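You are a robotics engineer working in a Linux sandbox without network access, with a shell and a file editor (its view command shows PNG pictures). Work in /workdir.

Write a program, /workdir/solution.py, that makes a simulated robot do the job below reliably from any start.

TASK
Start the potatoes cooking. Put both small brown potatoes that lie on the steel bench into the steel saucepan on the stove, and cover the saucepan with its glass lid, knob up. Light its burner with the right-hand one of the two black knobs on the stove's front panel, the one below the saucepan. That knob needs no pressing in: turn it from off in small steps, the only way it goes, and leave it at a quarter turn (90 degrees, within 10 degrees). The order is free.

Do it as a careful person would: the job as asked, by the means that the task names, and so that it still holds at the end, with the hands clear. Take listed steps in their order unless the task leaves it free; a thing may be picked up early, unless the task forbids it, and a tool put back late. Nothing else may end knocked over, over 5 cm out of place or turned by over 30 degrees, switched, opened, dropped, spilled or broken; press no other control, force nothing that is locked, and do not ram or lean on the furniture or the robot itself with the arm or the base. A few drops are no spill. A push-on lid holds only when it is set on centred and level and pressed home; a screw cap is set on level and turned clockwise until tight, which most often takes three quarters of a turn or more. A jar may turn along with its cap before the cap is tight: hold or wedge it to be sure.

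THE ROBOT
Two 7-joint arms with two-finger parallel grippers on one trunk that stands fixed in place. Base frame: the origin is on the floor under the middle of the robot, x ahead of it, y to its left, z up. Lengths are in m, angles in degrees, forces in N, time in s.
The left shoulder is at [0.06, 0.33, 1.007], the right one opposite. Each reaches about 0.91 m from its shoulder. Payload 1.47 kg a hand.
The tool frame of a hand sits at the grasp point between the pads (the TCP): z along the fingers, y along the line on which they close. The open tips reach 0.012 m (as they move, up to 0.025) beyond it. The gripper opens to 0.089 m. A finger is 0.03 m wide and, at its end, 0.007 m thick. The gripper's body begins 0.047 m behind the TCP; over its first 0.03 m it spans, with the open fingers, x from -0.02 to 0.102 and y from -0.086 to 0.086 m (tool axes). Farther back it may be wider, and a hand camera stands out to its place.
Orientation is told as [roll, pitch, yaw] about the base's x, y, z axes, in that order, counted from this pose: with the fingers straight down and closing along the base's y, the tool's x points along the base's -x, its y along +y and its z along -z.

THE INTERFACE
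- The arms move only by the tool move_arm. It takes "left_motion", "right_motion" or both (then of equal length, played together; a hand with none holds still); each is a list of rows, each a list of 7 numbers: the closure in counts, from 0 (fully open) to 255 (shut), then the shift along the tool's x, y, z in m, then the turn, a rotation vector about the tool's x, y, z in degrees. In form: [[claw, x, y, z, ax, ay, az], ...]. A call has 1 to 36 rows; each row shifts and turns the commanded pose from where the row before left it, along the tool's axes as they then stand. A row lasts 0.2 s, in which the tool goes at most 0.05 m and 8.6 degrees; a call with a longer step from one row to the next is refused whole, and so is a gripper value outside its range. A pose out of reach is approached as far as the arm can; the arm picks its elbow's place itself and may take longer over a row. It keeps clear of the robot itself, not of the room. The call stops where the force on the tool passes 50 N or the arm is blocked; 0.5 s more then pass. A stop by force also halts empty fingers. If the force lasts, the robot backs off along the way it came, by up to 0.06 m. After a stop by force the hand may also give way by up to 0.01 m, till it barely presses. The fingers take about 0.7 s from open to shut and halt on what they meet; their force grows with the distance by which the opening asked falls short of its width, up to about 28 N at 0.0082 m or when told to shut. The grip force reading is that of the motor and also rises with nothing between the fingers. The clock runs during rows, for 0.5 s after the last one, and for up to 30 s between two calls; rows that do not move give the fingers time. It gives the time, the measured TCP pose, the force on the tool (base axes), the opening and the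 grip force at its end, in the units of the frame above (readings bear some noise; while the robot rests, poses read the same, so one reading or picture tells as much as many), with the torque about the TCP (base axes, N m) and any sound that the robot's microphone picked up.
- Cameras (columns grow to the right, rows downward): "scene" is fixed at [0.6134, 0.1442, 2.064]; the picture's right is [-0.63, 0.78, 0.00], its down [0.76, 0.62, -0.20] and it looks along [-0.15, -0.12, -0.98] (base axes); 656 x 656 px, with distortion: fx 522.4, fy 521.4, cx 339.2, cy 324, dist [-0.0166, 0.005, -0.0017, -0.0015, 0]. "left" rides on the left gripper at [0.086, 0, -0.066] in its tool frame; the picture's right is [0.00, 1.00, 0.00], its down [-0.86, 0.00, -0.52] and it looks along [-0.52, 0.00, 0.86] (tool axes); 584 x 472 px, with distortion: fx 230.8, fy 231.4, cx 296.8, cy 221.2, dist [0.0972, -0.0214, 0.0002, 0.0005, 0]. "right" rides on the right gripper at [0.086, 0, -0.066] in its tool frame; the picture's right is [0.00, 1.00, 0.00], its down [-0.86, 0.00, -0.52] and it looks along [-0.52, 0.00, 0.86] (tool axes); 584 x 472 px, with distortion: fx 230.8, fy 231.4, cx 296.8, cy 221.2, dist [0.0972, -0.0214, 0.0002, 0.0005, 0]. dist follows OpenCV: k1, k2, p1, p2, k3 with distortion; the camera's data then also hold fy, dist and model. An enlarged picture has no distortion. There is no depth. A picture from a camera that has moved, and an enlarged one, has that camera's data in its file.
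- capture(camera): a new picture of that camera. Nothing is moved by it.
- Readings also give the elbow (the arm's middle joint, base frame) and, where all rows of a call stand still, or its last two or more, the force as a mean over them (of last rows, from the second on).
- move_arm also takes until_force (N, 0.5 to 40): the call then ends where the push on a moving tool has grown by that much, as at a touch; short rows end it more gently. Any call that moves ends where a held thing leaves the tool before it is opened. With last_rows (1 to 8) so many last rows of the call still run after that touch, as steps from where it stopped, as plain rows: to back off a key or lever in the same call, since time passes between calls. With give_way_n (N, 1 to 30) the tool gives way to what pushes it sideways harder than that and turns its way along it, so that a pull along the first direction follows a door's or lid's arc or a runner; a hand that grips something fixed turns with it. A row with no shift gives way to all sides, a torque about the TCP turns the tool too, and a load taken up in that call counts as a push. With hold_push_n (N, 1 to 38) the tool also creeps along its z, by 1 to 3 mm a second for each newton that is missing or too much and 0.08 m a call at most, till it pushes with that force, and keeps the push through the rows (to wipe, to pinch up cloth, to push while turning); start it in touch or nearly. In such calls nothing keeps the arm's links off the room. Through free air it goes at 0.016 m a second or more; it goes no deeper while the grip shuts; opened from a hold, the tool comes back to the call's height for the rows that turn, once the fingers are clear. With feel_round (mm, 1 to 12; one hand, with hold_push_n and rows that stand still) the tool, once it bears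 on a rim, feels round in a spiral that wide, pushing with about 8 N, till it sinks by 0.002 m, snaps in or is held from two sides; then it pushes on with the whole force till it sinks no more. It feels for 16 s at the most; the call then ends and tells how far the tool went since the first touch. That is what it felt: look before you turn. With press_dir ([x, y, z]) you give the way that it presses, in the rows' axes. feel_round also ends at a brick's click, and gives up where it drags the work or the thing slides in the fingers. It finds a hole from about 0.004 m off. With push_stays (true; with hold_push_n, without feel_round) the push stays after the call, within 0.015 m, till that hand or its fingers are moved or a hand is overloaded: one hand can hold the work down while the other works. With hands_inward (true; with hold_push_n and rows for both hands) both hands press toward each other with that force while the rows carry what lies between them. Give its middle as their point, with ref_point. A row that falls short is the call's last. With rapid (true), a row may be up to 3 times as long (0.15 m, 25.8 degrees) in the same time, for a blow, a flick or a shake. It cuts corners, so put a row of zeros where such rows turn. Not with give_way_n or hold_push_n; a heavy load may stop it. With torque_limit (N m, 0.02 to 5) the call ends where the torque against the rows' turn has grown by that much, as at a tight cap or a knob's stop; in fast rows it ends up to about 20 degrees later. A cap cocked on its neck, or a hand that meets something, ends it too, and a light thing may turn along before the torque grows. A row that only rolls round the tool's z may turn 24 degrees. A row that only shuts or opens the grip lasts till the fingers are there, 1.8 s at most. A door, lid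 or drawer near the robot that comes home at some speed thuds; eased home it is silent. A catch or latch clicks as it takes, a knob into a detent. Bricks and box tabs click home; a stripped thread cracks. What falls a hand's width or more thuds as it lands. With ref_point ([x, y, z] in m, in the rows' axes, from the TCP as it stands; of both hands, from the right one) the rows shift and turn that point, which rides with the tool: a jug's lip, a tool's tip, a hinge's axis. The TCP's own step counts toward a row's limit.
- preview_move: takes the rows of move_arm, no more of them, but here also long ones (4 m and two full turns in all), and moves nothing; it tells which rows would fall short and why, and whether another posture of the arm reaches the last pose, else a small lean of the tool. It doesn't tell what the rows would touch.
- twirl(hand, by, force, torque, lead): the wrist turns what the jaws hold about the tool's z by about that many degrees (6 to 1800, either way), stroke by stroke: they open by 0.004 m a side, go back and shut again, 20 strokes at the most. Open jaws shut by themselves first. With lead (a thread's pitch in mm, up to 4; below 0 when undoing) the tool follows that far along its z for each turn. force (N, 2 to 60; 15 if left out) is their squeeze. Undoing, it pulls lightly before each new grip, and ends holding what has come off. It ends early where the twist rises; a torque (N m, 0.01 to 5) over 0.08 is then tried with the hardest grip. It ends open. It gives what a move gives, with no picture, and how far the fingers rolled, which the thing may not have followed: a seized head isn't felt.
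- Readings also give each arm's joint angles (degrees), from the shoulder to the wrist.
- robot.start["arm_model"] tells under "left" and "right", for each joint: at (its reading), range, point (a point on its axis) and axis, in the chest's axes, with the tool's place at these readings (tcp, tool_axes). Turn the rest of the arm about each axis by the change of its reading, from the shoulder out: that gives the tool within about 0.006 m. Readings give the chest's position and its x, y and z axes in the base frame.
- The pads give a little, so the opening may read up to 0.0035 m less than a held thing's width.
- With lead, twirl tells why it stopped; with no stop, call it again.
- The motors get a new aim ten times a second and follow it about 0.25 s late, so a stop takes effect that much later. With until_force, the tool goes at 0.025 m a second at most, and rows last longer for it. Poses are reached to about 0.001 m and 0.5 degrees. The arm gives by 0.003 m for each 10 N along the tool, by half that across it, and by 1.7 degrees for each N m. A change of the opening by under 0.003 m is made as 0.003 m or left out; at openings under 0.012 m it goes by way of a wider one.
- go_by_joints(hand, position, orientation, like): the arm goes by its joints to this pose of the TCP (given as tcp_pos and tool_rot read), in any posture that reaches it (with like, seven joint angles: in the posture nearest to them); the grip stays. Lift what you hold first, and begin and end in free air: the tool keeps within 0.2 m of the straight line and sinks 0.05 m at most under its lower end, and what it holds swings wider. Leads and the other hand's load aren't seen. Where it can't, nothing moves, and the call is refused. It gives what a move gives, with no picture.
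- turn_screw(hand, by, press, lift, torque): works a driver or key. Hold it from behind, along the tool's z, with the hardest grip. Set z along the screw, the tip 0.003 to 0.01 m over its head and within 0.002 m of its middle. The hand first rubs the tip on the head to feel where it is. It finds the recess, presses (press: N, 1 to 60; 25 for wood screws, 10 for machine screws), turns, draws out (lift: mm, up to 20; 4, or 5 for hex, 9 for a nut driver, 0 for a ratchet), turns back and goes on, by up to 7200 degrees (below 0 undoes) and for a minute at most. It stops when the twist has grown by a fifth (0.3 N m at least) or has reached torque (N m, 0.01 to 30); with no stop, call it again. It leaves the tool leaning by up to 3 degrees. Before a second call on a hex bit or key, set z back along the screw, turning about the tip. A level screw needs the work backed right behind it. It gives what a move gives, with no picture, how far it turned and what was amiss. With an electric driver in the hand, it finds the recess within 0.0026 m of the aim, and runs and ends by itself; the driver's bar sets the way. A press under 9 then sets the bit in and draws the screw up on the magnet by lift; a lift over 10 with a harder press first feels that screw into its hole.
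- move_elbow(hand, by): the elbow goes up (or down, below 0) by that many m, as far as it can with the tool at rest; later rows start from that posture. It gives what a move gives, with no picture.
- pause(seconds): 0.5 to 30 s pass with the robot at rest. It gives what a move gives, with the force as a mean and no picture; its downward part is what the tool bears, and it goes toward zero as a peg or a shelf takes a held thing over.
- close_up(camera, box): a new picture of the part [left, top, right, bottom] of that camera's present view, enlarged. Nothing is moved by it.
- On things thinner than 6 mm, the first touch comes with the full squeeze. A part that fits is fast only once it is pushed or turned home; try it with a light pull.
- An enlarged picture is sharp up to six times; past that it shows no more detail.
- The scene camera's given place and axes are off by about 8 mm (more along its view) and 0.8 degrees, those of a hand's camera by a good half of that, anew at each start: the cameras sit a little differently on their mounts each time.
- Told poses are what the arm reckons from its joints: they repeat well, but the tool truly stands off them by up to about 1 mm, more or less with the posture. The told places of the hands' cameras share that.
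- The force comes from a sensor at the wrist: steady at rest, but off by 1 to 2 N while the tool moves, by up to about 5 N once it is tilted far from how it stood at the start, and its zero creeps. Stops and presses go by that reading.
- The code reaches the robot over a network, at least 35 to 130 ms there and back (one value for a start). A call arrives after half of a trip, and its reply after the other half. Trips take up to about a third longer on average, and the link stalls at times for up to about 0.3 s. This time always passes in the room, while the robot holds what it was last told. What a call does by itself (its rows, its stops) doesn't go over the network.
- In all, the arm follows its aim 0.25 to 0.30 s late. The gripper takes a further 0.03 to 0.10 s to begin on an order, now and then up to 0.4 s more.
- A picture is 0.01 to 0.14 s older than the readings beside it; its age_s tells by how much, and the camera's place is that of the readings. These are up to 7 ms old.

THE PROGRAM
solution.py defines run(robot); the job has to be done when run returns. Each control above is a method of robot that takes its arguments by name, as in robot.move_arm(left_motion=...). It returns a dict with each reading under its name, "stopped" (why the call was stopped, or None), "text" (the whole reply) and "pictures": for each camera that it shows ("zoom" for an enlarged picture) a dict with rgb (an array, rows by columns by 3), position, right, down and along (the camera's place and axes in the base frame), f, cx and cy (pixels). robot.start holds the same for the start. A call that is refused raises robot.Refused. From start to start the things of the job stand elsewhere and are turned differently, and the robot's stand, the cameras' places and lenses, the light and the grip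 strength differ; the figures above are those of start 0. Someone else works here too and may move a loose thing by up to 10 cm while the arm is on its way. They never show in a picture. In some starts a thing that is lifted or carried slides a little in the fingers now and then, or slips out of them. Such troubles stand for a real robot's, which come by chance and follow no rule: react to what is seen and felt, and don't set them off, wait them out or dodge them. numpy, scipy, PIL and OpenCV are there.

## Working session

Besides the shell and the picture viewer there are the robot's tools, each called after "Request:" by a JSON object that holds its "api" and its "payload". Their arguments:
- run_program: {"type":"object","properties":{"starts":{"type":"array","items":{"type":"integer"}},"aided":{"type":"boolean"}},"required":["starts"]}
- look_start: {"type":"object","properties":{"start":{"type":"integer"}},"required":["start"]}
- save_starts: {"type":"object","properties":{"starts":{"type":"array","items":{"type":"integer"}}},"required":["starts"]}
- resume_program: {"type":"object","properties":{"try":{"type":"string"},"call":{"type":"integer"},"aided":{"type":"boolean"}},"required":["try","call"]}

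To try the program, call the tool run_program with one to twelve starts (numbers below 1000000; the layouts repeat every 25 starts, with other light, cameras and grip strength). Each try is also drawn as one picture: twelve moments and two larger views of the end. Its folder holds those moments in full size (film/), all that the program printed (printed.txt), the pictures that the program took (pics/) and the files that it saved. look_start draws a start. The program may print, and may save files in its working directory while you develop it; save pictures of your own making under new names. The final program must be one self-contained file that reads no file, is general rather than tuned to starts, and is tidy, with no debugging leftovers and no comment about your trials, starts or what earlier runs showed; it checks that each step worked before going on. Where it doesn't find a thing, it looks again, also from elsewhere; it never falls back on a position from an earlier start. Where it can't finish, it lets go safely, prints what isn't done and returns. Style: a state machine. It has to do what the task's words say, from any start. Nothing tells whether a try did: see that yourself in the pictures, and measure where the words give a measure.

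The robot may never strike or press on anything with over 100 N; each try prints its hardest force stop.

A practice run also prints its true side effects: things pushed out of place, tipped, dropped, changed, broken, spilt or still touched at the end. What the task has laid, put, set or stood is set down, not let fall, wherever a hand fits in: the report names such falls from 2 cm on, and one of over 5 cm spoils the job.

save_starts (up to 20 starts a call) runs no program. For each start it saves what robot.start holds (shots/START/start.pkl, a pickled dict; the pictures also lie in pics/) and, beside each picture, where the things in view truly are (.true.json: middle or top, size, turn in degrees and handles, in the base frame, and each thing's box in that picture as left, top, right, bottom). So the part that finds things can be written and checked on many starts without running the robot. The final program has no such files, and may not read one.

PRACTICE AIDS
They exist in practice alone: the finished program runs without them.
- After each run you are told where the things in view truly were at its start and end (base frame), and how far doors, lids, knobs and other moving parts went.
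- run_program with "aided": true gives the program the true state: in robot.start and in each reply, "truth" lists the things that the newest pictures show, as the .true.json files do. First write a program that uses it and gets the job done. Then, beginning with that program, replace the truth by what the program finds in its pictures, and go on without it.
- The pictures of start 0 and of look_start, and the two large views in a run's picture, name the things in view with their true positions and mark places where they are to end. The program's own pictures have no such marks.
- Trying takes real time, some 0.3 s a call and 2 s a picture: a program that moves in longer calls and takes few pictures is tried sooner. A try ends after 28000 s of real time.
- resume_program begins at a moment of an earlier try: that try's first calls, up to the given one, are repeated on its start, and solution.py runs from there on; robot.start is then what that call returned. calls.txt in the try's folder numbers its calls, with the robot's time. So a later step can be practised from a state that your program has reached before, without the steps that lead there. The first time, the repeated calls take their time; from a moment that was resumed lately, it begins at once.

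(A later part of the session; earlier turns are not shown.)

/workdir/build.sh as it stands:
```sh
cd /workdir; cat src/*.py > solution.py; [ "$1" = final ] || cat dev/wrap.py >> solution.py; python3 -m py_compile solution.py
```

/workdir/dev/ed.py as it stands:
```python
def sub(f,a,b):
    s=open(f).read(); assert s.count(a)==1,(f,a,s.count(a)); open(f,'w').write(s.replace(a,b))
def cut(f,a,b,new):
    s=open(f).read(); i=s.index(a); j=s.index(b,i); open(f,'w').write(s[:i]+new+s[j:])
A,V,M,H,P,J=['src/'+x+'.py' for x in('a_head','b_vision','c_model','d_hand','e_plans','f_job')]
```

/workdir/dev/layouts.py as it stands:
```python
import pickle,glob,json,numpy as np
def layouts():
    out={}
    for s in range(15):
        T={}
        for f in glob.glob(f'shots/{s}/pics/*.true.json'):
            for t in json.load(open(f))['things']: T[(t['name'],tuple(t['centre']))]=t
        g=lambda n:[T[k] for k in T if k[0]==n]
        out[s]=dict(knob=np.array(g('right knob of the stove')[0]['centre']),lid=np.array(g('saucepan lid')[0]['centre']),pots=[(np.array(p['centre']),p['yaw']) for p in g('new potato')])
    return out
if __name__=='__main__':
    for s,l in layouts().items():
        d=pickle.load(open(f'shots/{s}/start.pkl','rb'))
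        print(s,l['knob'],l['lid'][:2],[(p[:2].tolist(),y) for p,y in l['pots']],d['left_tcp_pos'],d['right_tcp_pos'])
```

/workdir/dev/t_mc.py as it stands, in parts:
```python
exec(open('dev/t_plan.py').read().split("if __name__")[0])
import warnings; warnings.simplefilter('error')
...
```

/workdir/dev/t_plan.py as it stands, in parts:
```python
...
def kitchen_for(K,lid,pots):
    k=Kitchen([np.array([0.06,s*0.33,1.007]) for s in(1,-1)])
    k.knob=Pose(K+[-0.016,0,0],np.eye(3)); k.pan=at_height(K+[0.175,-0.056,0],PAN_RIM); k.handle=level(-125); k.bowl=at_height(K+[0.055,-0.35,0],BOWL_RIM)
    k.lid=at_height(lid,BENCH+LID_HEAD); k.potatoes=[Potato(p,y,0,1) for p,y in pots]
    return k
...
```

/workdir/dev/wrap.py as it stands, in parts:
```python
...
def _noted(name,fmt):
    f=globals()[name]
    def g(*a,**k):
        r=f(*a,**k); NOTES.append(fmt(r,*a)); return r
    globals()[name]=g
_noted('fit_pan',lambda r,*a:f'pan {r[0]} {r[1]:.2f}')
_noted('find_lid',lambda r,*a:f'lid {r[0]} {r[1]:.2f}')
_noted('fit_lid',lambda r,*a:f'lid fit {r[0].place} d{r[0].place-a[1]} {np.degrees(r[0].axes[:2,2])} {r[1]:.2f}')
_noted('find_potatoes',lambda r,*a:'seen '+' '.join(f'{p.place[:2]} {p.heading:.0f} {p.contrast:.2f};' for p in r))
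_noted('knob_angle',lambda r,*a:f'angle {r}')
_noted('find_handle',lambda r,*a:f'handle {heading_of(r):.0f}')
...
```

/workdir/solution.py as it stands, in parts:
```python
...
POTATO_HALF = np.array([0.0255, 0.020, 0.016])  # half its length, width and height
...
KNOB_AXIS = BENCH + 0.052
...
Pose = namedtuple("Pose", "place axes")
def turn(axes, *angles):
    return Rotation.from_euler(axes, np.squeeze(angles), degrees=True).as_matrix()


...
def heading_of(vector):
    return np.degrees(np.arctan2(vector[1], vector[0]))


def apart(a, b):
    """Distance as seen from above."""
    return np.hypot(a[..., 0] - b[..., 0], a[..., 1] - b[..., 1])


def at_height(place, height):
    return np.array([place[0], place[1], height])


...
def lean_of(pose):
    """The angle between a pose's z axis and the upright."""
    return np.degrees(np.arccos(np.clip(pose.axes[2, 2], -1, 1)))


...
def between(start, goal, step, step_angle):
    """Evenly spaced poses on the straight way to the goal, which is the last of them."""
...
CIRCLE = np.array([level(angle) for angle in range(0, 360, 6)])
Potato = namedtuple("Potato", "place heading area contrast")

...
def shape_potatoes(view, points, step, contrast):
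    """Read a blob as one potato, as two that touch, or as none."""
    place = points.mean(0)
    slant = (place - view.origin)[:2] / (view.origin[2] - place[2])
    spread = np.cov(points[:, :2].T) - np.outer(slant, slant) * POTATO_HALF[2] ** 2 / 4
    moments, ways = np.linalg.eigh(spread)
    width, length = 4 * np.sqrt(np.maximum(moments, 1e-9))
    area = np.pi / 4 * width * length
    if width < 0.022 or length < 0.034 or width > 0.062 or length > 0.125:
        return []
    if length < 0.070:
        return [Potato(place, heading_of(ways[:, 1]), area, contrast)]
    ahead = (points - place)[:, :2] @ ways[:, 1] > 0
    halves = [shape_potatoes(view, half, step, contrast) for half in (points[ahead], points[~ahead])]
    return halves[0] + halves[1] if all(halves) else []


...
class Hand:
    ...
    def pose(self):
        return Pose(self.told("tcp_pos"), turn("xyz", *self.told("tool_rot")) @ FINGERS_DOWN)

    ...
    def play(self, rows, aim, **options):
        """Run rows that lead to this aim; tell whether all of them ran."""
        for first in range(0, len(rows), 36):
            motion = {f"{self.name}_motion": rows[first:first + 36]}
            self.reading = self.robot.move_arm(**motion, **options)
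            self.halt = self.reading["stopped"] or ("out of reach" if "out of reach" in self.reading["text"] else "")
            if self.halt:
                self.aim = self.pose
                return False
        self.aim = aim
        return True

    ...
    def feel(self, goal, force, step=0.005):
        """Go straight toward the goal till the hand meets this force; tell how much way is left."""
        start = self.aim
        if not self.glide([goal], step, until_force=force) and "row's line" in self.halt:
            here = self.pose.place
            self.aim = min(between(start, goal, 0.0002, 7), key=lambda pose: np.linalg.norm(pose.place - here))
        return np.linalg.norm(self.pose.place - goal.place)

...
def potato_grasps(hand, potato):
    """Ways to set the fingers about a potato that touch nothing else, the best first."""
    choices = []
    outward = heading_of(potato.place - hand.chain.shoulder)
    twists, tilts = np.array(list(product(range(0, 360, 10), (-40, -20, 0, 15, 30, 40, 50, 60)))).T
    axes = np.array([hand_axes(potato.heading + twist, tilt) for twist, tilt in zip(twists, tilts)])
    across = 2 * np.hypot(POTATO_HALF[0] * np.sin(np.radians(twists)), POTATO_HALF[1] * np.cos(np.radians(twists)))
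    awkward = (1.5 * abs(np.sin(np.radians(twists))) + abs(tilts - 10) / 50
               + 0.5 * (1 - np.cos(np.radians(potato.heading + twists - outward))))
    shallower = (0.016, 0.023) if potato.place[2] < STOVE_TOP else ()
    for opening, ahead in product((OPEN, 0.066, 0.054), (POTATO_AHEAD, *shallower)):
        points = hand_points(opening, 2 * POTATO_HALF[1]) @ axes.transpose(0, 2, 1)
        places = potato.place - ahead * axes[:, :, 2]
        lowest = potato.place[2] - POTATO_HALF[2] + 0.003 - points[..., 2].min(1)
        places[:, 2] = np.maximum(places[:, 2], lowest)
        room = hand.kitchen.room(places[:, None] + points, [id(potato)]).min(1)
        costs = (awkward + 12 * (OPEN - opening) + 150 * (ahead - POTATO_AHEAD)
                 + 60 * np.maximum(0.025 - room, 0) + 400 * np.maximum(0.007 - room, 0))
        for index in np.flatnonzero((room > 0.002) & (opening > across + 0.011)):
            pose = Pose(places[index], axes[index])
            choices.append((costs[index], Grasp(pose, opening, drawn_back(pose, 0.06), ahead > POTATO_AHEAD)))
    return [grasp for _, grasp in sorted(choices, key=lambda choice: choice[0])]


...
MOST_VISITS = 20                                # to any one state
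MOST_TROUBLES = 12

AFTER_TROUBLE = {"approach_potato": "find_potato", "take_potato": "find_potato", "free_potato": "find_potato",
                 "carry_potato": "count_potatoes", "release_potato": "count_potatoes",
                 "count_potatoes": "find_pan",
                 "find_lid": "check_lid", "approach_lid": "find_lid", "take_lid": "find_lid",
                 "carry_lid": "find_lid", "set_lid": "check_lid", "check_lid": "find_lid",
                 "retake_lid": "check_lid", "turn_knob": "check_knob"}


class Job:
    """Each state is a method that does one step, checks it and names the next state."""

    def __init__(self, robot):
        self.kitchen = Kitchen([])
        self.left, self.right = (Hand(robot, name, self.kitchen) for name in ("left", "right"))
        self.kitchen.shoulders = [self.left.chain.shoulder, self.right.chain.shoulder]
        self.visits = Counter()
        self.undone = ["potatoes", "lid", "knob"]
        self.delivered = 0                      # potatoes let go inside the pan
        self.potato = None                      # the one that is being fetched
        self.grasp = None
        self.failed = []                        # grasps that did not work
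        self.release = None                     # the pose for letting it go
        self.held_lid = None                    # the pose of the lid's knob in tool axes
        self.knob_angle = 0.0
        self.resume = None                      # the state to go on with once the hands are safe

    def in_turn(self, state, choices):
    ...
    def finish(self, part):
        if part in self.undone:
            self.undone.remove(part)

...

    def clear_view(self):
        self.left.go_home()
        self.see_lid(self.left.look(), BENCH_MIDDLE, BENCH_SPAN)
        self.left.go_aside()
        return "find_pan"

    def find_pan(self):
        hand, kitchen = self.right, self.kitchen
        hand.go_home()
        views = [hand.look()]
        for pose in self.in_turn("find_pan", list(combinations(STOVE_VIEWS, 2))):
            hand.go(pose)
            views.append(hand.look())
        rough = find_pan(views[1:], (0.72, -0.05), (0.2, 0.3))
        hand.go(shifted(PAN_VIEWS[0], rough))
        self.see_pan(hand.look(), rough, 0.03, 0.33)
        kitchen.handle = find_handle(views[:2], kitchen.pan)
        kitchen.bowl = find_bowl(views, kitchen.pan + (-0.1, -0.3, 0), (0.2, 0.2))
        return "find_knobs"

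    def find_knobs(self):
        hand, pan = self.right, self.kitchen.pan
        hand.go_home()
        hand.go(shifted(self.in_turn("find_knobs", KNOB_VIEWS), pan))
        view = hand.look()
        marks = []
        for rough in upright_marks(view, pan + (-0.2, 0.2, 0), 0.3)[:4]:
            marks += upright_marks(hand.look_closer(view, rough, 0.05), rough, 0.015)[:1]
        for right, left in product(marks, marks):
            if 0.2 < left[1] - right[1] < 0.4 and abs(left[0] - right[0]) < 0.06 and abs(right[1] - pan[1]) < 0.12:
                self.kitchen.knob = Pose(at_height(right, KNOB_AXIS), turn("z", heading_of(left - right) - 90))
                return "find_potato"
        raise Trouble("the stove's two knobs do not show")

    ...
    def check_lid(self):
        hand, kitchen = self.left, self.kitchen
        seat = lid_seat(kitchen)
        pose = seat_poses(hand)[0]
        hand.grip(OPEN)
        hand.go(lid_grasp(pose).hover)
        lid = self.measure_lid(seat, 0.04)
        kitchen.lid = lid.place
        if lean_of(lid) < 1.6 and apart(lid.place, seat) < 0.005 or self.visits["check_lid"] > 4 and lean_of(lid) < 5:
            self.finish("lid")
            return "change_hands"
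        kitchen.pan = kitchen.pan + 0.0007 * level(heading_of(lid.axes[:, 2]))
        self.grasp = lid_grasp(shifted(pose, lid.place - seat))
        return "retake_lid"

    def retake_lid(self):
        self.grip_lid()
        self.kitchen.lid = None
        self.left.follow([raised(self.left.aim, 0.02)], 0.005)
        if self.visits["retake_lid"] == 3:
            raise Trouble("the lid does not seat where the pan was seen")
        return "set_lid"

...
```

```bash
cd /workdir && cat > /tmp/e.py <<'EOF'
exec(open('dev/ed.py').read())
import re,glob
# vision names no longer clash with the states
for f in glob.glob('src/*.py'):
    s=open(f).read()
    for a in ('pan','lid','handle','bowl','potatoes'):
        s=re.sub(r'(?<![\w."])find_'+a+r'\((?!self\))','spot_'+a+'(',s)
    s=re.sub(r'(?<![\w."])knob_angle\(','mark_angle(',s)
    open(f,'w').write(s)
s=open('dev/wrap.py').read().replace("_noted('find_","_noted('spot_").replace("_noted('knob_angle'","_noted('mark_angle'"); open('dev/wrap.py','w').write(s)
sub(V,'"place heading area contrast"','"place heading contrast"')
sub(V,'''    area = np.pi / 4 * width * length
''','')
sub(V,'heading_of(ways[:, 1]), area, contrast)','heading_of(ways[:, 1]), contrast)')
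sub('dev/t_plan.py','Potato(p,y,0,1)','Potato(p,y,1)')
sub(H,'''            self.halt = self.reading["stopped"] or ("out of reach" if "out of reach" in self.reading["text"] else "")
''','''            self.halt = self.reading["stopped"] or ""
            if not self.halt and "out of reach" in self.reading["text"]:
                self.halt = "a row was out of reach"
''')
sub(H,'''            here = self.pose.place
            self.aim = min(between(start, goal, 0.0002, 7), key=lambda pose: np.linalg.norm(pose.place - here))
''','''            line, here = between(start, goal, 0.0002, 7), self.pose.place
            self.aim = min(line, key=lambda pose: np.linalg.norm(pose.place - here))
''')
sub(P,'''    across = 2 * np.hypot(POTATO_HALF[0] * np.sin(np.radians(twists)), POTATO_HALF[1] * np.cos(np.radians(twists)))
    awkward = (1.5 * abs(np.sin(np.radians(twists))) + abs(tilts - 10) / 50
''','''    sines, cosines = np.sin(np.radians(twists)), np.cos(np.radians(twists))
    across = 2 * np.hypot(POTATO_HALF[0] * sines, POTATO_HALF[1] * cosines)
    awkward = (1.5 * abs(sines) + abs(tilts - 10) / 50
''')
sub(J,'''            if 0.2 < left[1] - right[1] < 0.4 and abs(left[0] - right[0]) < 0.06 and abs(right[1] - pan[1]) < 0.12:
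                self.kitchen.knob = Pose(at_height(right, KNOB_AXIS), turn("z", heading_of(left - right) - 90))
''','''            along = left - right
            if 0.2 < along[1] < 0.4 and abs(along[0]) < 0.06 and abs(right[1] - pan[1]) < 0.12:
                self.kitchen.knob = Pose(at_height(right, KNOB_AXIS), turn("z", heading_of(along) - 90))
''')
sub(J,'''        if lean_of(lid) < 1.6 and apart(lid.place, seat) < 0.005 or self.visits["check_lid"] > 4 and lean_of(lid) < 5:
            self.finish("lid")
            return "change_hands"
''','''        seated = lean_of(lid) < 1.6 and apart(lid.place, seat) < 0.005
        if seated:
            self.finish("lid")
        if seated or self.visits["retake_lid"] >= MOST_RETAKES:
            return "change_hands"
''')
sub(J,'''MOST_TROUBLES = 12

AFTER_TROUBLE = {"approach_potato": "find_potato", "take_potato": "find_potato", "free_potato": "find_potato",
                 "carry_potato": "count_potatoes", "release_potato": "count_potatoes",
                 "count_potatoes": "find_pan",
                 "find_lid": "check_lid", "approach_lid": "find_lid", "take_lid": "find_lid",
                 "carry_lid": "find_lid", "set_lid": "check_lid", "check_lid": "find_lid",
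                 "retake_lid": "check_lid", "turn_knob": "check_knob"}
''','''MOST_TROUBLES = 12
MOST_RETAKES = 6                                # of a lid that lies on the pan but is not seated

# Where to go on after a state has not worked; the states not named here are tried again.
AFTER_TROUBLE = {
    "approach_potato": "find_potato",
    "take_potato": "find_potato",
    "free_potato": "find_potato",
    "carry_potato": "count_potatoes",
    "release_potato": "count_potatoes",
    "count_potatoes": "find_pan",
    "find_lid": "check_lid",
    "approach_lid": "find_lid",
    "take_lid": "find_lid",
    "carry_lid": "find_lid",
    "set_lid": "check_lid",
    "check_lid": "find_lid",
    "retake_lid": "check_lid",
    "turn_knob": "check_knob",
}
''')
sub(J,'''    """Each state is a method that does one step, checks it and names the next state."""
''','''    """Each state is a method that does one step, checks it and names the next state.

    clear_view > find_pan > find_knobs
    > find_potato > approach_potato > take_potato > carry_potato > release_potato > count_potatoes (twice)
    > find_lid > sight_pan > approach_lid > take_lid > carry_lid > set_lid > check_lid
    > change_hands > check_knob > turn_knob > check_knob

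    A state that raises Trouble is followed by make_safe, and that by the one in AFTER_TROUBLE.
    """
''')
sub(J,'''        self.grasp = None
        self.failed = []                        # grasps that did not work
        self.release = None                     # the pose for letting it go
''','''        self.release = None                     # the pose for letting it go
        self.grasp = None                       # the grasp that is being made
        self.failed = []                        # grasps that did not work
''')
def doc(name,text): sub(J,f'    def {name}(self):\n',f'    def {name}(self):\n        """{text}"""\n')
doc('clear_view','Have a first look for the lid, and take the left arm out of the way.')
doc('find_knobs','Find the red marks of both knobs; the right one and their line place the stove.')
doc('find_potato','Search the bench from one viewpoint after another, and choose the freest potato.')
doc('approach_potato','Hover before the potato and look again; plan anew if it is not where it was.')
doc('release_potato','Feel down to the floor of the pan and let the potato go there.')
doc('approach_lid','Hover before the lid and look again; plan anew if it is not where it was.')
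doc('set_lid','See how the lid hangs in the fingers, level and centre it, and feel it down.')
doc('retake_lid','Lift a lid that lies askew on the pan; if that keeps happening, start over from the bench.')
doc('check_knob',"Read the knob's angle from its mark.")
doc('turn_knob',"Grip the knob's bar and turn it in steps of about ten degrees.")
sub(J,'self.visits["retake_lid"] == 3','self.visits["retake_lid"] == MOST_RETAKES // 2')
EOF
python3 /tmp/e.py && sh build.sh final && awk 'length>110{print FILENAME":"FNR": "length}' src/*.py; grep -n "spot_\|mark_angle\|find_" solution.py | cut -c1-140; grep -n -i "truth\|open(\|pickle\|print" solution.py; cp solution.py dev/final_v1.py
```

```text
213:def spot_pan(views, near, span):
229:    place, clarity = fit_pan(view, spot_pan([view], pan, (0.11, 0.11)), 0.008)
233:def spot_handle(views, pan):
249:def spot_bowl(views, near, span):
260:def spot_lid(view, near, span):
298:def spot_potatoes(view, near, span):
366:def mark_angle(view, knob):
969:    "approach_potato": "find_potato",
970:    "take_potato": "find_potato",
971:    "free_potato": "find_potato",
974:    "count_potatoes": "find_pan",
975:    "find_lid": "check_lid",
976:    "approach_lid": "find_lid",
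977:    "take_lid": "find_lid",
978:    "carry_lid": "find_lid",
980:    "check_lid": "find_lid",
989:    clear_view > find_pan > find_knobs
990:    > find_potato > approach_potato > take_potato > carry_potato > release_potato > count_potatoes (twice)
991:    > find_lid > sight_pan > approach_lid > take_lid > carry_lid > set_lid > check_lid
1035:        return "find_pan"
1037:    def find_pan(self):
1041:        for pose in self.in_turn("find_pan", list(combinations(STOVE_VIEWS, 2))):
1044:        rough = spot_pan(views[1:], (0.72, -0.05), (0.2, 0.3))
1047:        kitchen.handle = spot_handle(views[:2], kitchen.pan)
1048:        kitchen.bowl = spot_bowl(views, kitchen.pan + (-0.1, -0.3, 0), (0.2, 0.2))
1049:        return "find_knobs"
1051:    def find_knobs(self):
1055:        hand.go(shifted(self.in_turn("find_knobs", KNOB_VIEWS), pan))
1064:                return "find_potato"
1073:        return [potato for potato in spot_potatoes(view, near, span)
1096:    def find_potato(self):
1117:            return "find_lid"
1168:        return "find_potato"
1205:            seen = spot_potatoes(hand.look_closer(view, floor, 0.14), floor, (0.11, 0.11))
1210:            return "find_potato"
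1213:        return "find_lid"
1219:        head, clarity = spot_lid(view, at_height(near, BENCH + LID_HEAD), span)
1230:    def find_lid(self):
1367:            self.knob_angle = mark_angle(zoom, knob)
1454:            print(f"{state}: {trouble}")
1456:    print("Not done: " + ", ".join(job.undone) if job.undone else "All done.")
```

```bash
cd /workdir && ls && cmp solution.py dev/final_v1.py && echo same && wc solution.py && cat solution.py | head -420
```

```text
__pycache__
build.sh
dev
pics
runs
shots
solution.py
src
start0
summ.py
v
same
 1456  7908 68879 solution.py
"""Start the potatoes cooking: both potatoes into the saucepan, the lid on, the burner lit.

The right hand moves the potatoes and turns the knob, the left hand moves the lid. All places
come from the cameras. Moves are tried first on a model of the arm and the kitchen.
Lengths are in m, angles in degrees, places in the base frame.
"""
from collections import Counter, namedtuple
from contextlib import contextmanager
from itertools import combinations, product

import cv2
import numpy as np
from scipy.spatial.transform import Rotation

UP = np.array([0.0, 0.0, 1.0])
BENCH = 0.78                                    # height of the bench top
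STOVE_TOP = BENCH + 0.108
BENCH_DEPTH = 0.29                              # from its front edge to the stove's knobs

POTATO_HALF = np.array([0.0255, 0.020, 0.016])  # half its length, width and height

PAN_RIM = BENCH + 0.232                         # height of the rim, the pan being on its burner
PAN_FLOOR = BENCH + 0.146
PAN_RADIUS = 0.088
PAN_INSIDE = 0.081
PAN_HANDLE = 0.26                               # from the pan's middle to the handle's end

LID_RADIUS = 0.0895
LID_WINDOW = 0.082                              # the inner edge of its steel band
LID_BAND = 0.010                                # heights over the lid's lowest edge
LID_GLASS = 0.033
LID_HEAD = 0.0515                               # the widest part of its knob
LID_HEAD_RADIUS = 0.0205
LID_SINK = 0.008                                # how far its flange goes down into the pan

KNOB_AXIS = BENCH + 0.052
KNOB_MARK = 0.0113                              # from the axis to the middle of the red mark
KNOB_BAR = 0.017                                # from the mark back to the knob's skirt
KNOB_PANEL = 0.025                              # from the mark back to the panel
KNOB_GOAL = 90.0

BOWL_RIM = BENCH + 0.059
BOWL_RADIUS = 0.064


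class Trouble(Exception):
    """A step did not work; the state machine decides whether to try again."""


# ---------------------------------------------------------------- geometry

Pose = namedtuple("Pose", "place axes")


def turn(axes, *angles):
    return Rotation.from_euler(axes, np.squeeze(angles), degrees=True).as_matrix()


def hand_axes(heading, tilt, roll=0.0):
    """Tool axes whose fingers lean from straight down toward the heading, the camera on top."""
    return turn("ZY", heading, -tilt) @ np.diag([1.0, -1.0, -1.0]) @ turn("z", roll)


def level(heading):
    return turn("z", heading)[:, 0]


def heading_of(vector):
    return np.degrees(np.arctan2(vector[1], vector[0]))


def apart(a, b):
    """Distance as seen from above."""
    return np.hypot(a[..., 0] - b[..., 0], a[..., 1] - b[..., 1])


def at_height(place, height):
    return np.array([place[0], place[1], height])


def shifted(pose, by):
    return Pose(pose.place + by, pose.axes)


def lean_of(pose):
    """The angle between a pose's z axis and the upright."""
    return np.degrees(np.arccos(np.clip(pose.axes[2, 2], -1, 1)))


def raised(pose, by):
    return Pose(pose.place + by * UP, pose.axes)


def drawn_back(pose, by):
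    return Pose(pose.place - by * pose.axes[:, 2], pose.axes)


def between(start, goal, step, step_angle):
    """Evenly spaced poses on the straight way to the goal, which is the last of them."""
    shift = goal.place - start.place
    twist = Rotation.from_matrix(start.axes.T @ goal.axes).as_rotvec()
    count = int(max(np.linalg.norm(shift) / step, np.degrees(np.linalg.norm(twist)) / step_angle)) + 1
    return [Pose(start.place + share * shift, start.axes @ Rotation.from_rotvec(share * twist).as_matrix())
            for share in np.arange(1, count + 1) / count]


def alike(a, b, shift, angle):
    """Whether two poses differ by less than this shift and this angle."""
    return len(between(a, b, shift, angle)) == 1


def lattice(middle, span, step):
    """Points about a middle, out to the span along each axis, as an array with one index an axis."""
    counts = [round(reach / step) for reach in span]
    lines = [c + step * np.arange(-n, n + 1) for c, n in zip(middle, counts)]
    return np.stack(np.meshgrid(*lines, indexing="ij"), -1)


def grid_search(score, middle, stages):
    """Maximise score(places, step) over ever finer lattices; give the place and its score."""
    for span, step in stages:
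        places = lattice(middle, span, step).reshape(-1, len(span))
        values = score(places, step)
        middle = places[values.argmax()]
    return middle, values.max()


# ---------------------------------------------------------------- vision

CIRCLE = np.array([level(angle) for angle in range(0, 360, 6)])
Potato = namedtuple("Potato", "place heading contrast")


class View:
    """A picture with its camera; shift corrects the camera's place, along its own axes."""

    def __init__(self, picture, shift=(0.0, 0.0, 0.0)):
        self.rgb = cv2.GaussianBlur(picture["rgb"].astype(np.float32), (0, 0), 0.7)
        self.grey = np.log(self.rgb.mean(2) + 12)
        self.axes = np.array([picture["right"], picture["down"], picture["along"]], float)
        self.origin = np.array(picture["position"]) + np.array(shift) @ self.axes
        self.focal = np.array([picture["f"], picture.get("fy", picture["f"])])
        self.middle = np.array([picture["cx"], picture["cy"]])
        self.dist = np.array(picture.get("dist", np.zeros(5)), float)

    def project(self, points):
        local = (points - self.origin) @ self.axes.T
        depth = np.maximum(local[..., 2], 1e-3)
        x, y = local[..., 0] / depth, local[..., 1] / depth
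        k1, k2, p1, p2, k3 = self.dist
        r2 = np.minimum(x * x + y * y, 4.0)
        gain = 1 + r2 * (k1 + r2 * (k2 + r2 * k3))
        bent = [x * gain + 2 * p1 * x * y + p2 * (r2 + 2 * x * x),
                y * gain + 2 * p2 * x * y + p1 * (r2 + 2 * y * y)]
        return np.stack(bent, -1) * self.focal + self.middle

    def sample(self, image, points):
        """The image's values where an array (rows, columns, 3) of points appears; NaN outside."""
        pixels = np.clip(self.project(points), -9, 9999).astype(np.float32)
        return cv2.remap(image, pixels, None, cv2.INTER_LINEAR, borderValue=[np.nan] * 4)

    def brighter(self, points, offsets):
        """By how much the picture is brighter at points + offsets than at points - offsets."""
        step = self.sample(self.grey, points + offsets) - self.sample(self.grey, points - offsets)
        return np.nan_to_num(step)

    def rays(self, pixels):
        flat = ((np.array(pixels, float) - self.middle) / self.focal).reshape(-1, 1, 2)
        flat = cv2.undistortPoints(flat, np.eye(3), self.dist).reshape(-1, 2)
        return np.c_[flat, np.ones(len(flat))] @ self.axes

    def on_plane(self, pixels, point, normal):
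        rays = self.rays(pixels)
        return self.origin + rays * ((point - self.origin) @ normal / (rays @ normal))[:, None]


def camera_shift(views, poses):
    """How far a hand's camera sits off its told place, from the outline of its open fingers."""
    edges = [((0.016, 0.0520, -0.003), (0.016, 0.0520, 0.009), (0, 1, 0)),
             ((0.016, 0.0530, -0.024), (0.016, 0.0530, -0.008), (0, 1, 0)),
             ((-0.011, 0.0444, 0.0114), (0.011, 0.0444, 0.0114), (0, 0, 1)),
             ((-0.0135, 0.0444, -0.021), (-0.0135, 0.0444, 0.008), (-2, 0, 0)),
             ((0.016, 0.0475, 0.0114), (0.016, 0.0505, 0.0114), (0, 0, 1))]
    sides = [(1, 1, 1), (1, -1, 1)]
    outline = np.vstack([np.linspace(a, b, 8) * side for a, b, _ in edges for side in sides])
    outward = np.vstack([np.tile(n, (8, 1)) * side for _, _, n in edges for side in sides])

    def score(shifts, step):
        steps = [view.brighter(place + outline @ axes.T - (shifts @ view.axes)[:, None],
                               outward @ axes.T * max(step, 0.0005))
                 for view, (place, axes) in zip(views, poses)]
        return np.tanh(1.5 * np.array(steps)).mean((0, 2))

    stages = [([0.0135] * 3, 0.0015), ([0.002] * 3, 0.0005), ([0.0006] * 3, 0.0002)]
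    return grid_search(score, np.zeros(3), stages)[0]


def rim_score(view, places, radius, step):
    """How well level circles about the places follow edges, of either sign, in the view."""
    gap = max(0.7 * step, 0.0008)
    points = places[:, None] + radius * CIRCLE
    across = np.tanh(4 * abs(view.brighter(points, gap * CIRCLE)))
    along = np.tanh(4 * abs(view.brighter(points, gap * np.cross(UP, CIRCLE))))
    return (across - along).mean(1)


def disc_score(view, places, step):
    """How much darker than their surroundings discs like the lid's knob about the places are."""
    points = places[:, None] + LID_HEAD_RADIUS * CIRCLE[::2]
    return np.tanh(2 * view.brighter(points, max(step, 0.001) * CIRCLE[::2])).mean(1)


def spot_pan(views, near, span):
    """Roughly where all the views show the saucepan's rim."""
    def score(places, step):
        return np.min([rim_score(view, places, PAN_RADIUS, step) for view in views], 0)

    return grid_search(score, at_height(near, PAN_RIM), [((*span, 0), 0.005)])[0]


def fit_pan(view, near, span):
    """The middle of the saucepan's rim, seen from close by, and how clearly it shows."""
    stages = [((span, span, 0), 0.001), ((0.001, 0.001, 0), 0.0005)]
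    return grid_search(lambda places, step: rim_score(view, places, PAN_RADIUS, step), near, stages)


def pan_has_moved(view, pan):
    """Whether the view shows the saucepan's rim much better at another place than at this one."""
    place, clarity = fit_pan(view, spot_pan([view], pan, (0.11, 0.11)), 0.008)
    return apart(place, pan) > 0.010 and clarity > max(0.25, 1.5 * fit_pan(view, pan, 0.005)[1])


def spot_handle(views, pan):
    """The level direction of the pan's handle: a smooth streak that looks alike in two views."""
    ways = np.array([level(angle) for angle in range(360)])
    outward = np.linspace(0.10, PAN_HANDLE, 40)
    rise = np.interp(outward, [0.09, 0.18, 0.26], [-0.030, -0.006, -0.002])
    spines = pan + ways[:, None] * outward[:, None] + rise[:, None] * UP
    strips = spines[:, :, None] + np.cross(UP, ways)[:, None, None] * np.linspace(-0.014, 0.014, 15)[:, None]
    grey = np.array([view.sample(view.grey, strips.reshape(360, -1, 3)) for view in views])
    grey = grey.reshape(2, *strips.shape[:3])
    across = np.nan_to_num(np.tanh(8 * np.diff(grey, axis=3)))
    along = np.nan_to_num(np.tanh(4 * np.diff(grey, axis=2)))
    alike = across.prod(0).mean((1, 2))
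    streaky = abs(across.mean(2)).mean((0, 2))
    return ways[(alike + streaky - abs(along[..., 3:-3]).mean((0, 2, 3))).argmax()]


def spot_bowl(views, near, span):
    """The middle of the white bowl's rim, or None."""
    def evidence(view, places, step):
        white = view.sample(view.grey, places[:, None] + 0.05 * CIRCLE[::4]) - np.median(view.grey)
        return rim_score(view, places, BOWL_RADIUS, step) + 0.3 * np.tanh(3 * np.nan_to_num(white)).mean(1)

    place, value = grid_search(lambda *search: np.mean([evidence(view, *search) for view in views], 0),
                               at_height(near, BOWL_RIM), [((*span, 0), 0.005)])
    return place if value > 0.3 else None


def spot_lid(view, near, span):
    """The middle of a level lid's knob, a dark disc over a steel band, and how clearly it shows."""
    def score(places, step):
        band = places - (LID_HEAD - LID_BAND) * UP
        edges = sum(rim_score(view, band, radius, step) for radius in (LID_RADIUS, LID_WINDOW))
        return edges + 0.5 * disc_score(view, places, step)

    return grid_search(score, near, [((*span, 0), 0.005), ((0.015, 0.015, 0), 0.0015)])


def fit_lid(view, near, span=0.014):
    """The pose of a lid seen from close above, at the middle of its knob, and how clearly it shows."""
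    def poses(values):
        """Values are the knob's place and how far the band has swung out from under it."""
        up = np.c_[-values[:, 3:], np.full(len(values), LID_HEAD - LID_BAND)]
        up /= np.linalg.norm(up, axis=1, keepdims=True)
        ahead = np.cross((0, 1, 0), up)
        ahead /= np.linalg.norm(ahead, axis=1, keepdims=True)
        return values[:, None, :3], np.stack([ahead, np.cross(up, ahead), up], 1)

    def score(values, step):
        heads, axes = poses(values)
        gap, outward, around = max(0.7 * step, 0.0006), CIRCLE @ axes, np.cross(UP, CIRCLE) @ axes
        total = np.tanh(2 * view.brighter(heads + LID_HEAD_RADIUS * outward, gap * outward))
        for radius in (LID_RADIUS, LID_WINDOW):
            edge = heads - (LID_HEAD - LID_BAND) * axes[:, None, 2] + radius * outward
            total += (np.tanh(4 * abs(view.brighter(edge, gap * outward)))
                      - np.tanh(4 * abs(view.brighter(edge, gap * around))))
        return total.mean(1)

    head, _ = grid_search(lambda places, step: disc_score(view, places, step), near,
                          [((span, span, 0), 0.002), ((0.002, 0.002, 0), 0.0005)])
    stages = [((0, 0, 0.009, 0.012, 0.012), 0.001), ([0.002] * 5, 0.001), ([0.001] * 5, 0.0005),
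              ([0.00025] * 5, 0.00025)]
    values, clarity = grid_search(score, np.r_[head, 0, 0], stages)
    return Pose(values[:3], poses(values[None])[1][0].T), clarity


def spot_potatoes(view, near, span):
    """Potato-sized yellow-brown blobs on the level of near, the clearest first."""
    step = 0.002
    grid = lattice(near, (*span, 0), step)[:, :, 0]
    rgb = view.sample(view.rgb, grid)
    unseen = np.isnan(rgb[..., 0])
    rgb = np.nan_to_num(rgb)
    warmth = cv2.GaussianBlur(np.log((rgb[..., 0] + 30) / (rgb[..., 2] + 30)), (0, 0), 0.8)
    disc = cv2.getStructuringElement(cv2.MORPH_ELLIPSE, (33, 33))
    lifted = cv2.morphologyEx(warmth, cv2.MORPH_TOPHAT, disc)
    count, patches = cv2.connectedComponents((lifted > 0.15).astype(np.uint8))
    found = []
    for patch in range(1, count):
        inside = patches == patch
        if inside.sum() * step ** 2 < 0.0007:
            continue
        peak = np.percentile(lifted[inside], 90)
        blob = (inside & (lifted > 0.55 * peak)).astype(np.uint8)
        blob = cv2.morphologyEx(blob, cv2.MORPH_OPEN, np.ones((5, 5), np.uint8))
        red, green, blue = np.log(rgb[inside].mean(0) + 8)
        if red - green > 0.52 * (red - blue) or red - green < 0.12 * (red - blue):
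            continue
        pieces, labels = cv2.connectedComponents(blob)
        for piece in range(1, pieces):
            mask = labels == piece
            cut_off = unseen[cv2.dilate(mask.astype(np.uint8), None) > 0].any()
            if not cut_off:
                found += shape_potatoes(view, grid[mask], step, peak)
    return sorted(found, key=lambda potato: -potato.contrast)


def shape_potatoes(view, points, step, contrast):
    """Read a blob as one potato, as two that touch, or as none."""
    place = points.mean(0)
    slant = (place - view.origin)[:2] / (view.origin[2] - place[2])
    spread = np.cov(points[:, :2].T) - np.outer(slant, slant) * POTATO_HALF[2] ** 2 / 4
    moments, ways = np.linalg.eigh(spread)
    width, length = 4 * np.sqrt(np.maximum(moments, 1e-9))
    if width < 0.022 or length < 0.034 or width > 0.062 or length > 0.125:
        return []
    if length < 0.070:
        return [Potato(place, heading_of(ways[:, 1]), contrast)]
    ahead = (points - place)[:, :2] @ ways[:, 1] > 0
    halves = [shape_potatoes(view, half, step, contrast) for half in (points[ahead], points[~ahead])]
    return halves[0] + halves[1] if all(halves) else []


def red_marks(view):
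    """Pixels of the small red marks on black in a view, each as an array (n, 2), the largest first."""
    red, green, blue = np.moveaxis(view.rgb, 2, 0)
    redness = (red - green) - np.maximum(green - blue, 0)
    count, labels = cv2.connectedComponents(((redness > 14) & (red > 1.45 * green)).astype(np.uint8))
    marks = []
    for label in range(1, count):
        inside = labels == label
        around = cv2.dilate(inside.astype(np.uint8), None, iterations=5) > 0
        rows, columns = np.nonzero(inside & (redness > 0.4 * redness[inside].max()))
        if inside.sum() >= 8 and len(rows) >= 3 and np.median(green[around & ~inside]) < 75:
            marks.append(np.c_[columns, rows])
    return sorted(marks, key=len, reverse=True)


def upright_marks(view, near, reach):
    """Places of the marks of knobs that are off, within reach of near, the largest first."""
    places = [view.on_plane(mark, (KNOB_AXIS + KNOB_MARK) * UP, UP).mean(0) for mark in red_marks(view)]
    return [place for place in places if apart(place, near) < reach]


def mark_angle(view, knob):
    """How far the knob's mark is turned to the left from upright, or None if it does not show."""
    for mark in red_marks(view):
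        points = (view.on_plane(mark, knob.place, knob.axes[:, 0]) - knob.place) @ knob.axes[:, 1:]
        spread, ways = np.linalg.eigh(np.cov(points.T))
        if np.linalg.norm(points.mean(0)) < 2 * KNOB_MARK and spread[1] > 0.002 ** 2:
            left, up = ways[:, 1] * np.sign(ways[:, 1] @ points.mean(0))
            return np.degrees(np.arctan2(left, up))
    return None


# ---------------------------------------------------------------- models of the robot and the kitchen

OPEN = 0.0888                                   # the gripper's full opening
WRIST_REACH = 0.640                             # from the shoulder, the elbow all but straight


def finger_swing(width):
    return np.arcsin((width / 2 - 0.009) / 0.055)


def finger_tip(width):
    """How far the tips reach beyond the TCP at this opening."""
    return 0.055 * np.cos(finger_swing(width)) - 0.030


def hand_points(*widths):
    """Points on the hand's outer edges at these openings, in tool axes."""
    lines = [[(-.020, .048, -.047), (-.022, .050, -.100), (-.020, .044, -.147), (-.020, .040, -.190)],
             [(.028, .048, -.047), (.028, .050, -.100), (.025, .044, -.147), (.020, .040, -.190)],
             [(-.020, .017, -.047), (-.030, .017, -.080), (-.056, .017, -.080), (-.056, .017, -.115),
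              (-.038, .017, -.147), (-.038, .017, -.190)],
             [(.028, .014, -.047), (.035, .014, -.110), (.072, .014, -.078), (.092, .014, -.062),
              (.108, .014, -.082), (.088, .014, -.100), (.038, .014, -.130)]]
    for width, side in product(widths, (-1, 1)):
        pad, tip, swing = width / 2, finger_tip(width), finger_swing(width) + 0.40
        knuckle = (.008, .035 + .057 * np.sin(swing), -.091 + .057 * np.cos(swing))
        finger = [(0, pad, tip), (.016, pad, tip), (.016, pad + .007, tip), (.016, pad + .008, tip - .038),
                  (.012, pad + .020, tip - .043), knuckle, (.008, .040, -.095)]
        lines.append(np.array(finger) * (side, 1, 1))
    half = np.vstack([np.linspace(a, b, int(np.linalg.norm(np.subtract(a, b)) / 0.012) + 2)
                      for line in lines for a, b in zip(line, line[1:])])
    return np.vstack([half, half * (1, -1, 1)])


def wrist_stretch(shoulder, places, axes):
    """The least distance from the shoulder to the wrist with the TCP at these places."""
    behind = places - 0.247 * axes[:, 2] - shoulder
    lengthwise = behind @ axes[:, 2]
    return np.hypot(lengthwise, np.sqrt((behind ** 2).sum(-1) - lengthwise ** 2) - 0.076)


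class Chain:
    """The kinematics of one arm, joint angles in radians."""
```

Request:
{"api": "run_program", "payload": {"starts": [62,63], "aided": true}}

```text
start 62: the program ran to its end; ended at 218 s after 101 calls; force stops 0; side effects: none; picture: runs/020_start62/film.png
truly, at the start (base frame, m): new potato middle [0.31, 0.101, 0.796], turned 19.0 degrees; saucepan middle [0.702, -0.074, 0.967], turned -125.0 degrees; new potato middle [0.328, -0.219, 0.796], turned 1.0 degrees; saucepan lid middle [0.489, 0.166, 0.809], turned 21.0 degrees; right knob of the stove middle [0.575, 0.05, 0.832], turned to 0.0 degrees (shut 0.0, open 160.0)
truly, at the end (base frame, m): new potato middle [0.753, 0.009, 0.945], turned -22.0 degrees; saucepan middle [0.702, -0.074, 0.967], turned -125.0 degrees; new potato middle [0.803, -0.002, 0.943], turned 10.0 degrees; saucepan lid middle [0.749, -0.005, 1.034], turned 23.0 degrees; right knob of the stove middle [0.575, 0.05, 0.832], turned to 89.3 degrees (shut 0.0, open 160.0); wooden wok spatula middle [0.696, 0.289, 0.998], turned -106.0 degrees; left knob of the stove middle [0.575, 0.34, 0.832], turned to 0.0 degrees (shut 0.0, open 160.0); chip of garlic middle [0.602, -0.279, 0.797], turned 166.0 degrees; piece of spring onion middle [0.613, -0.28, 0.793], turned 148.0 degrees; piece of spring onion middle [0.615, -0.289, 0.797], turned 53.0 degrees; chip of garlic middle [0.599, -0.299, 0.794], turned -61.0 degrees; white bowl with a dark rim middle [0.63, -0.3, 0.81], turned -90.0 degrees; piece of spring onion middle [0.623, -0.273, 0.792], turned -64.0 degrees; piece of spring onion middle [0.633, -0.272, 0.792], turned 40.0 degrees; piece of spring onion middle [0.615, -0.306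, 0.796], turned -26.0 degrees; chip of garlic middle [0.607, -0.302, 0.79], turned -94.0 degrees
truly, parts that move: right knob of the stove turns from 0 (shut) to 160 (open) degrees: 0 at the start, 0 to 89.7 on the way, 89.3 at the end; left knob of the stove turns from 0 (shut) to 160 (open) degrees: 0 at the start, 0 to 0 on the way, 0 at the end
All done.

start 63: the program ran to its end; ended at 218 s after 102 calls; force stops 0; side effects: none; picture: runs/020_start63/film.png
truly, at the start (base frame, m): new potato middle [0.335, -0.073, 0.796], turned 65.0 degrees; saucepan middle [0.702, -0.124, 0.967], turned -125.0 degrees; new potato middle [0.38, -0.206, 0.796], turned -50.0 degrees; saucepan lid middle [0.452, 0.206, 0.809], turned 70.0 degrees; right knob of the stove middle [0.575, 0.0, 0.832], turned to 0.0 degrees (shut 0.0, open 160.0)
truly, at the end (base frame, m): new potato middle [0.758, -0.08, 0.945], turned 69.0 degrees; saucepan middle [0.702, -0.124, 0.967], turned -125.0 degrees; new potato middle [0.782, -0.034, 0.943], turned 63.0 degrees; saucepan lid middle [0.749, -0.056, 1.033], turned 86.0 degrees; right knob of the stove middle [0.575, 0.0, 0.832], turned to 89.3 degrees (shut 0.0, open 160.0); wooden wok spatula middle [0.696, 0.239, 0.998], turned -106.0 degrees; right pan support middle [0.75, -0.056, 0.898], turned -90.0 degrees; left knob of the stove middle [0.575, 0.29, 0.832], turned to 0.0 degrees (shut 0.0, open 160.0); chip of garlic middle [0.602, -0.329, 0.797], turned 166.0 degrees; piece of spring onion middle [0.613, -0.33, 0.793], turned 148.0 degrees; wok middle [0.75, 0.35, 0.969], turned -90.0 degrees; piece of spring onion middle [0.615, -0.339, 0.797], turned 53.0 degrees; piece of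 spring onion middle [0.623, -0.323, 0.792], turned -64.0 degrees; chip of garlic middle [0.599, -0.349, 0.794], turned -61.0 degrees; white bowl with a dark rim middle [0.63, -0.35, 0.81], turned -90.0 degrees; piece of spring onion middle [0.633, -0.322, 0.792], turned 40.0 degrees
truly, parts that move: right knob of the stove turns from 0 (shut) to 160 (open) degrees: 0 at the start, 0 to 90 on the way, 89.3 at the end; left knob of the stove turns from 0 (shut) to 160 (open) degrees: 0 at the start, 0 to 0 on the way, 0 at the end
All done.
```

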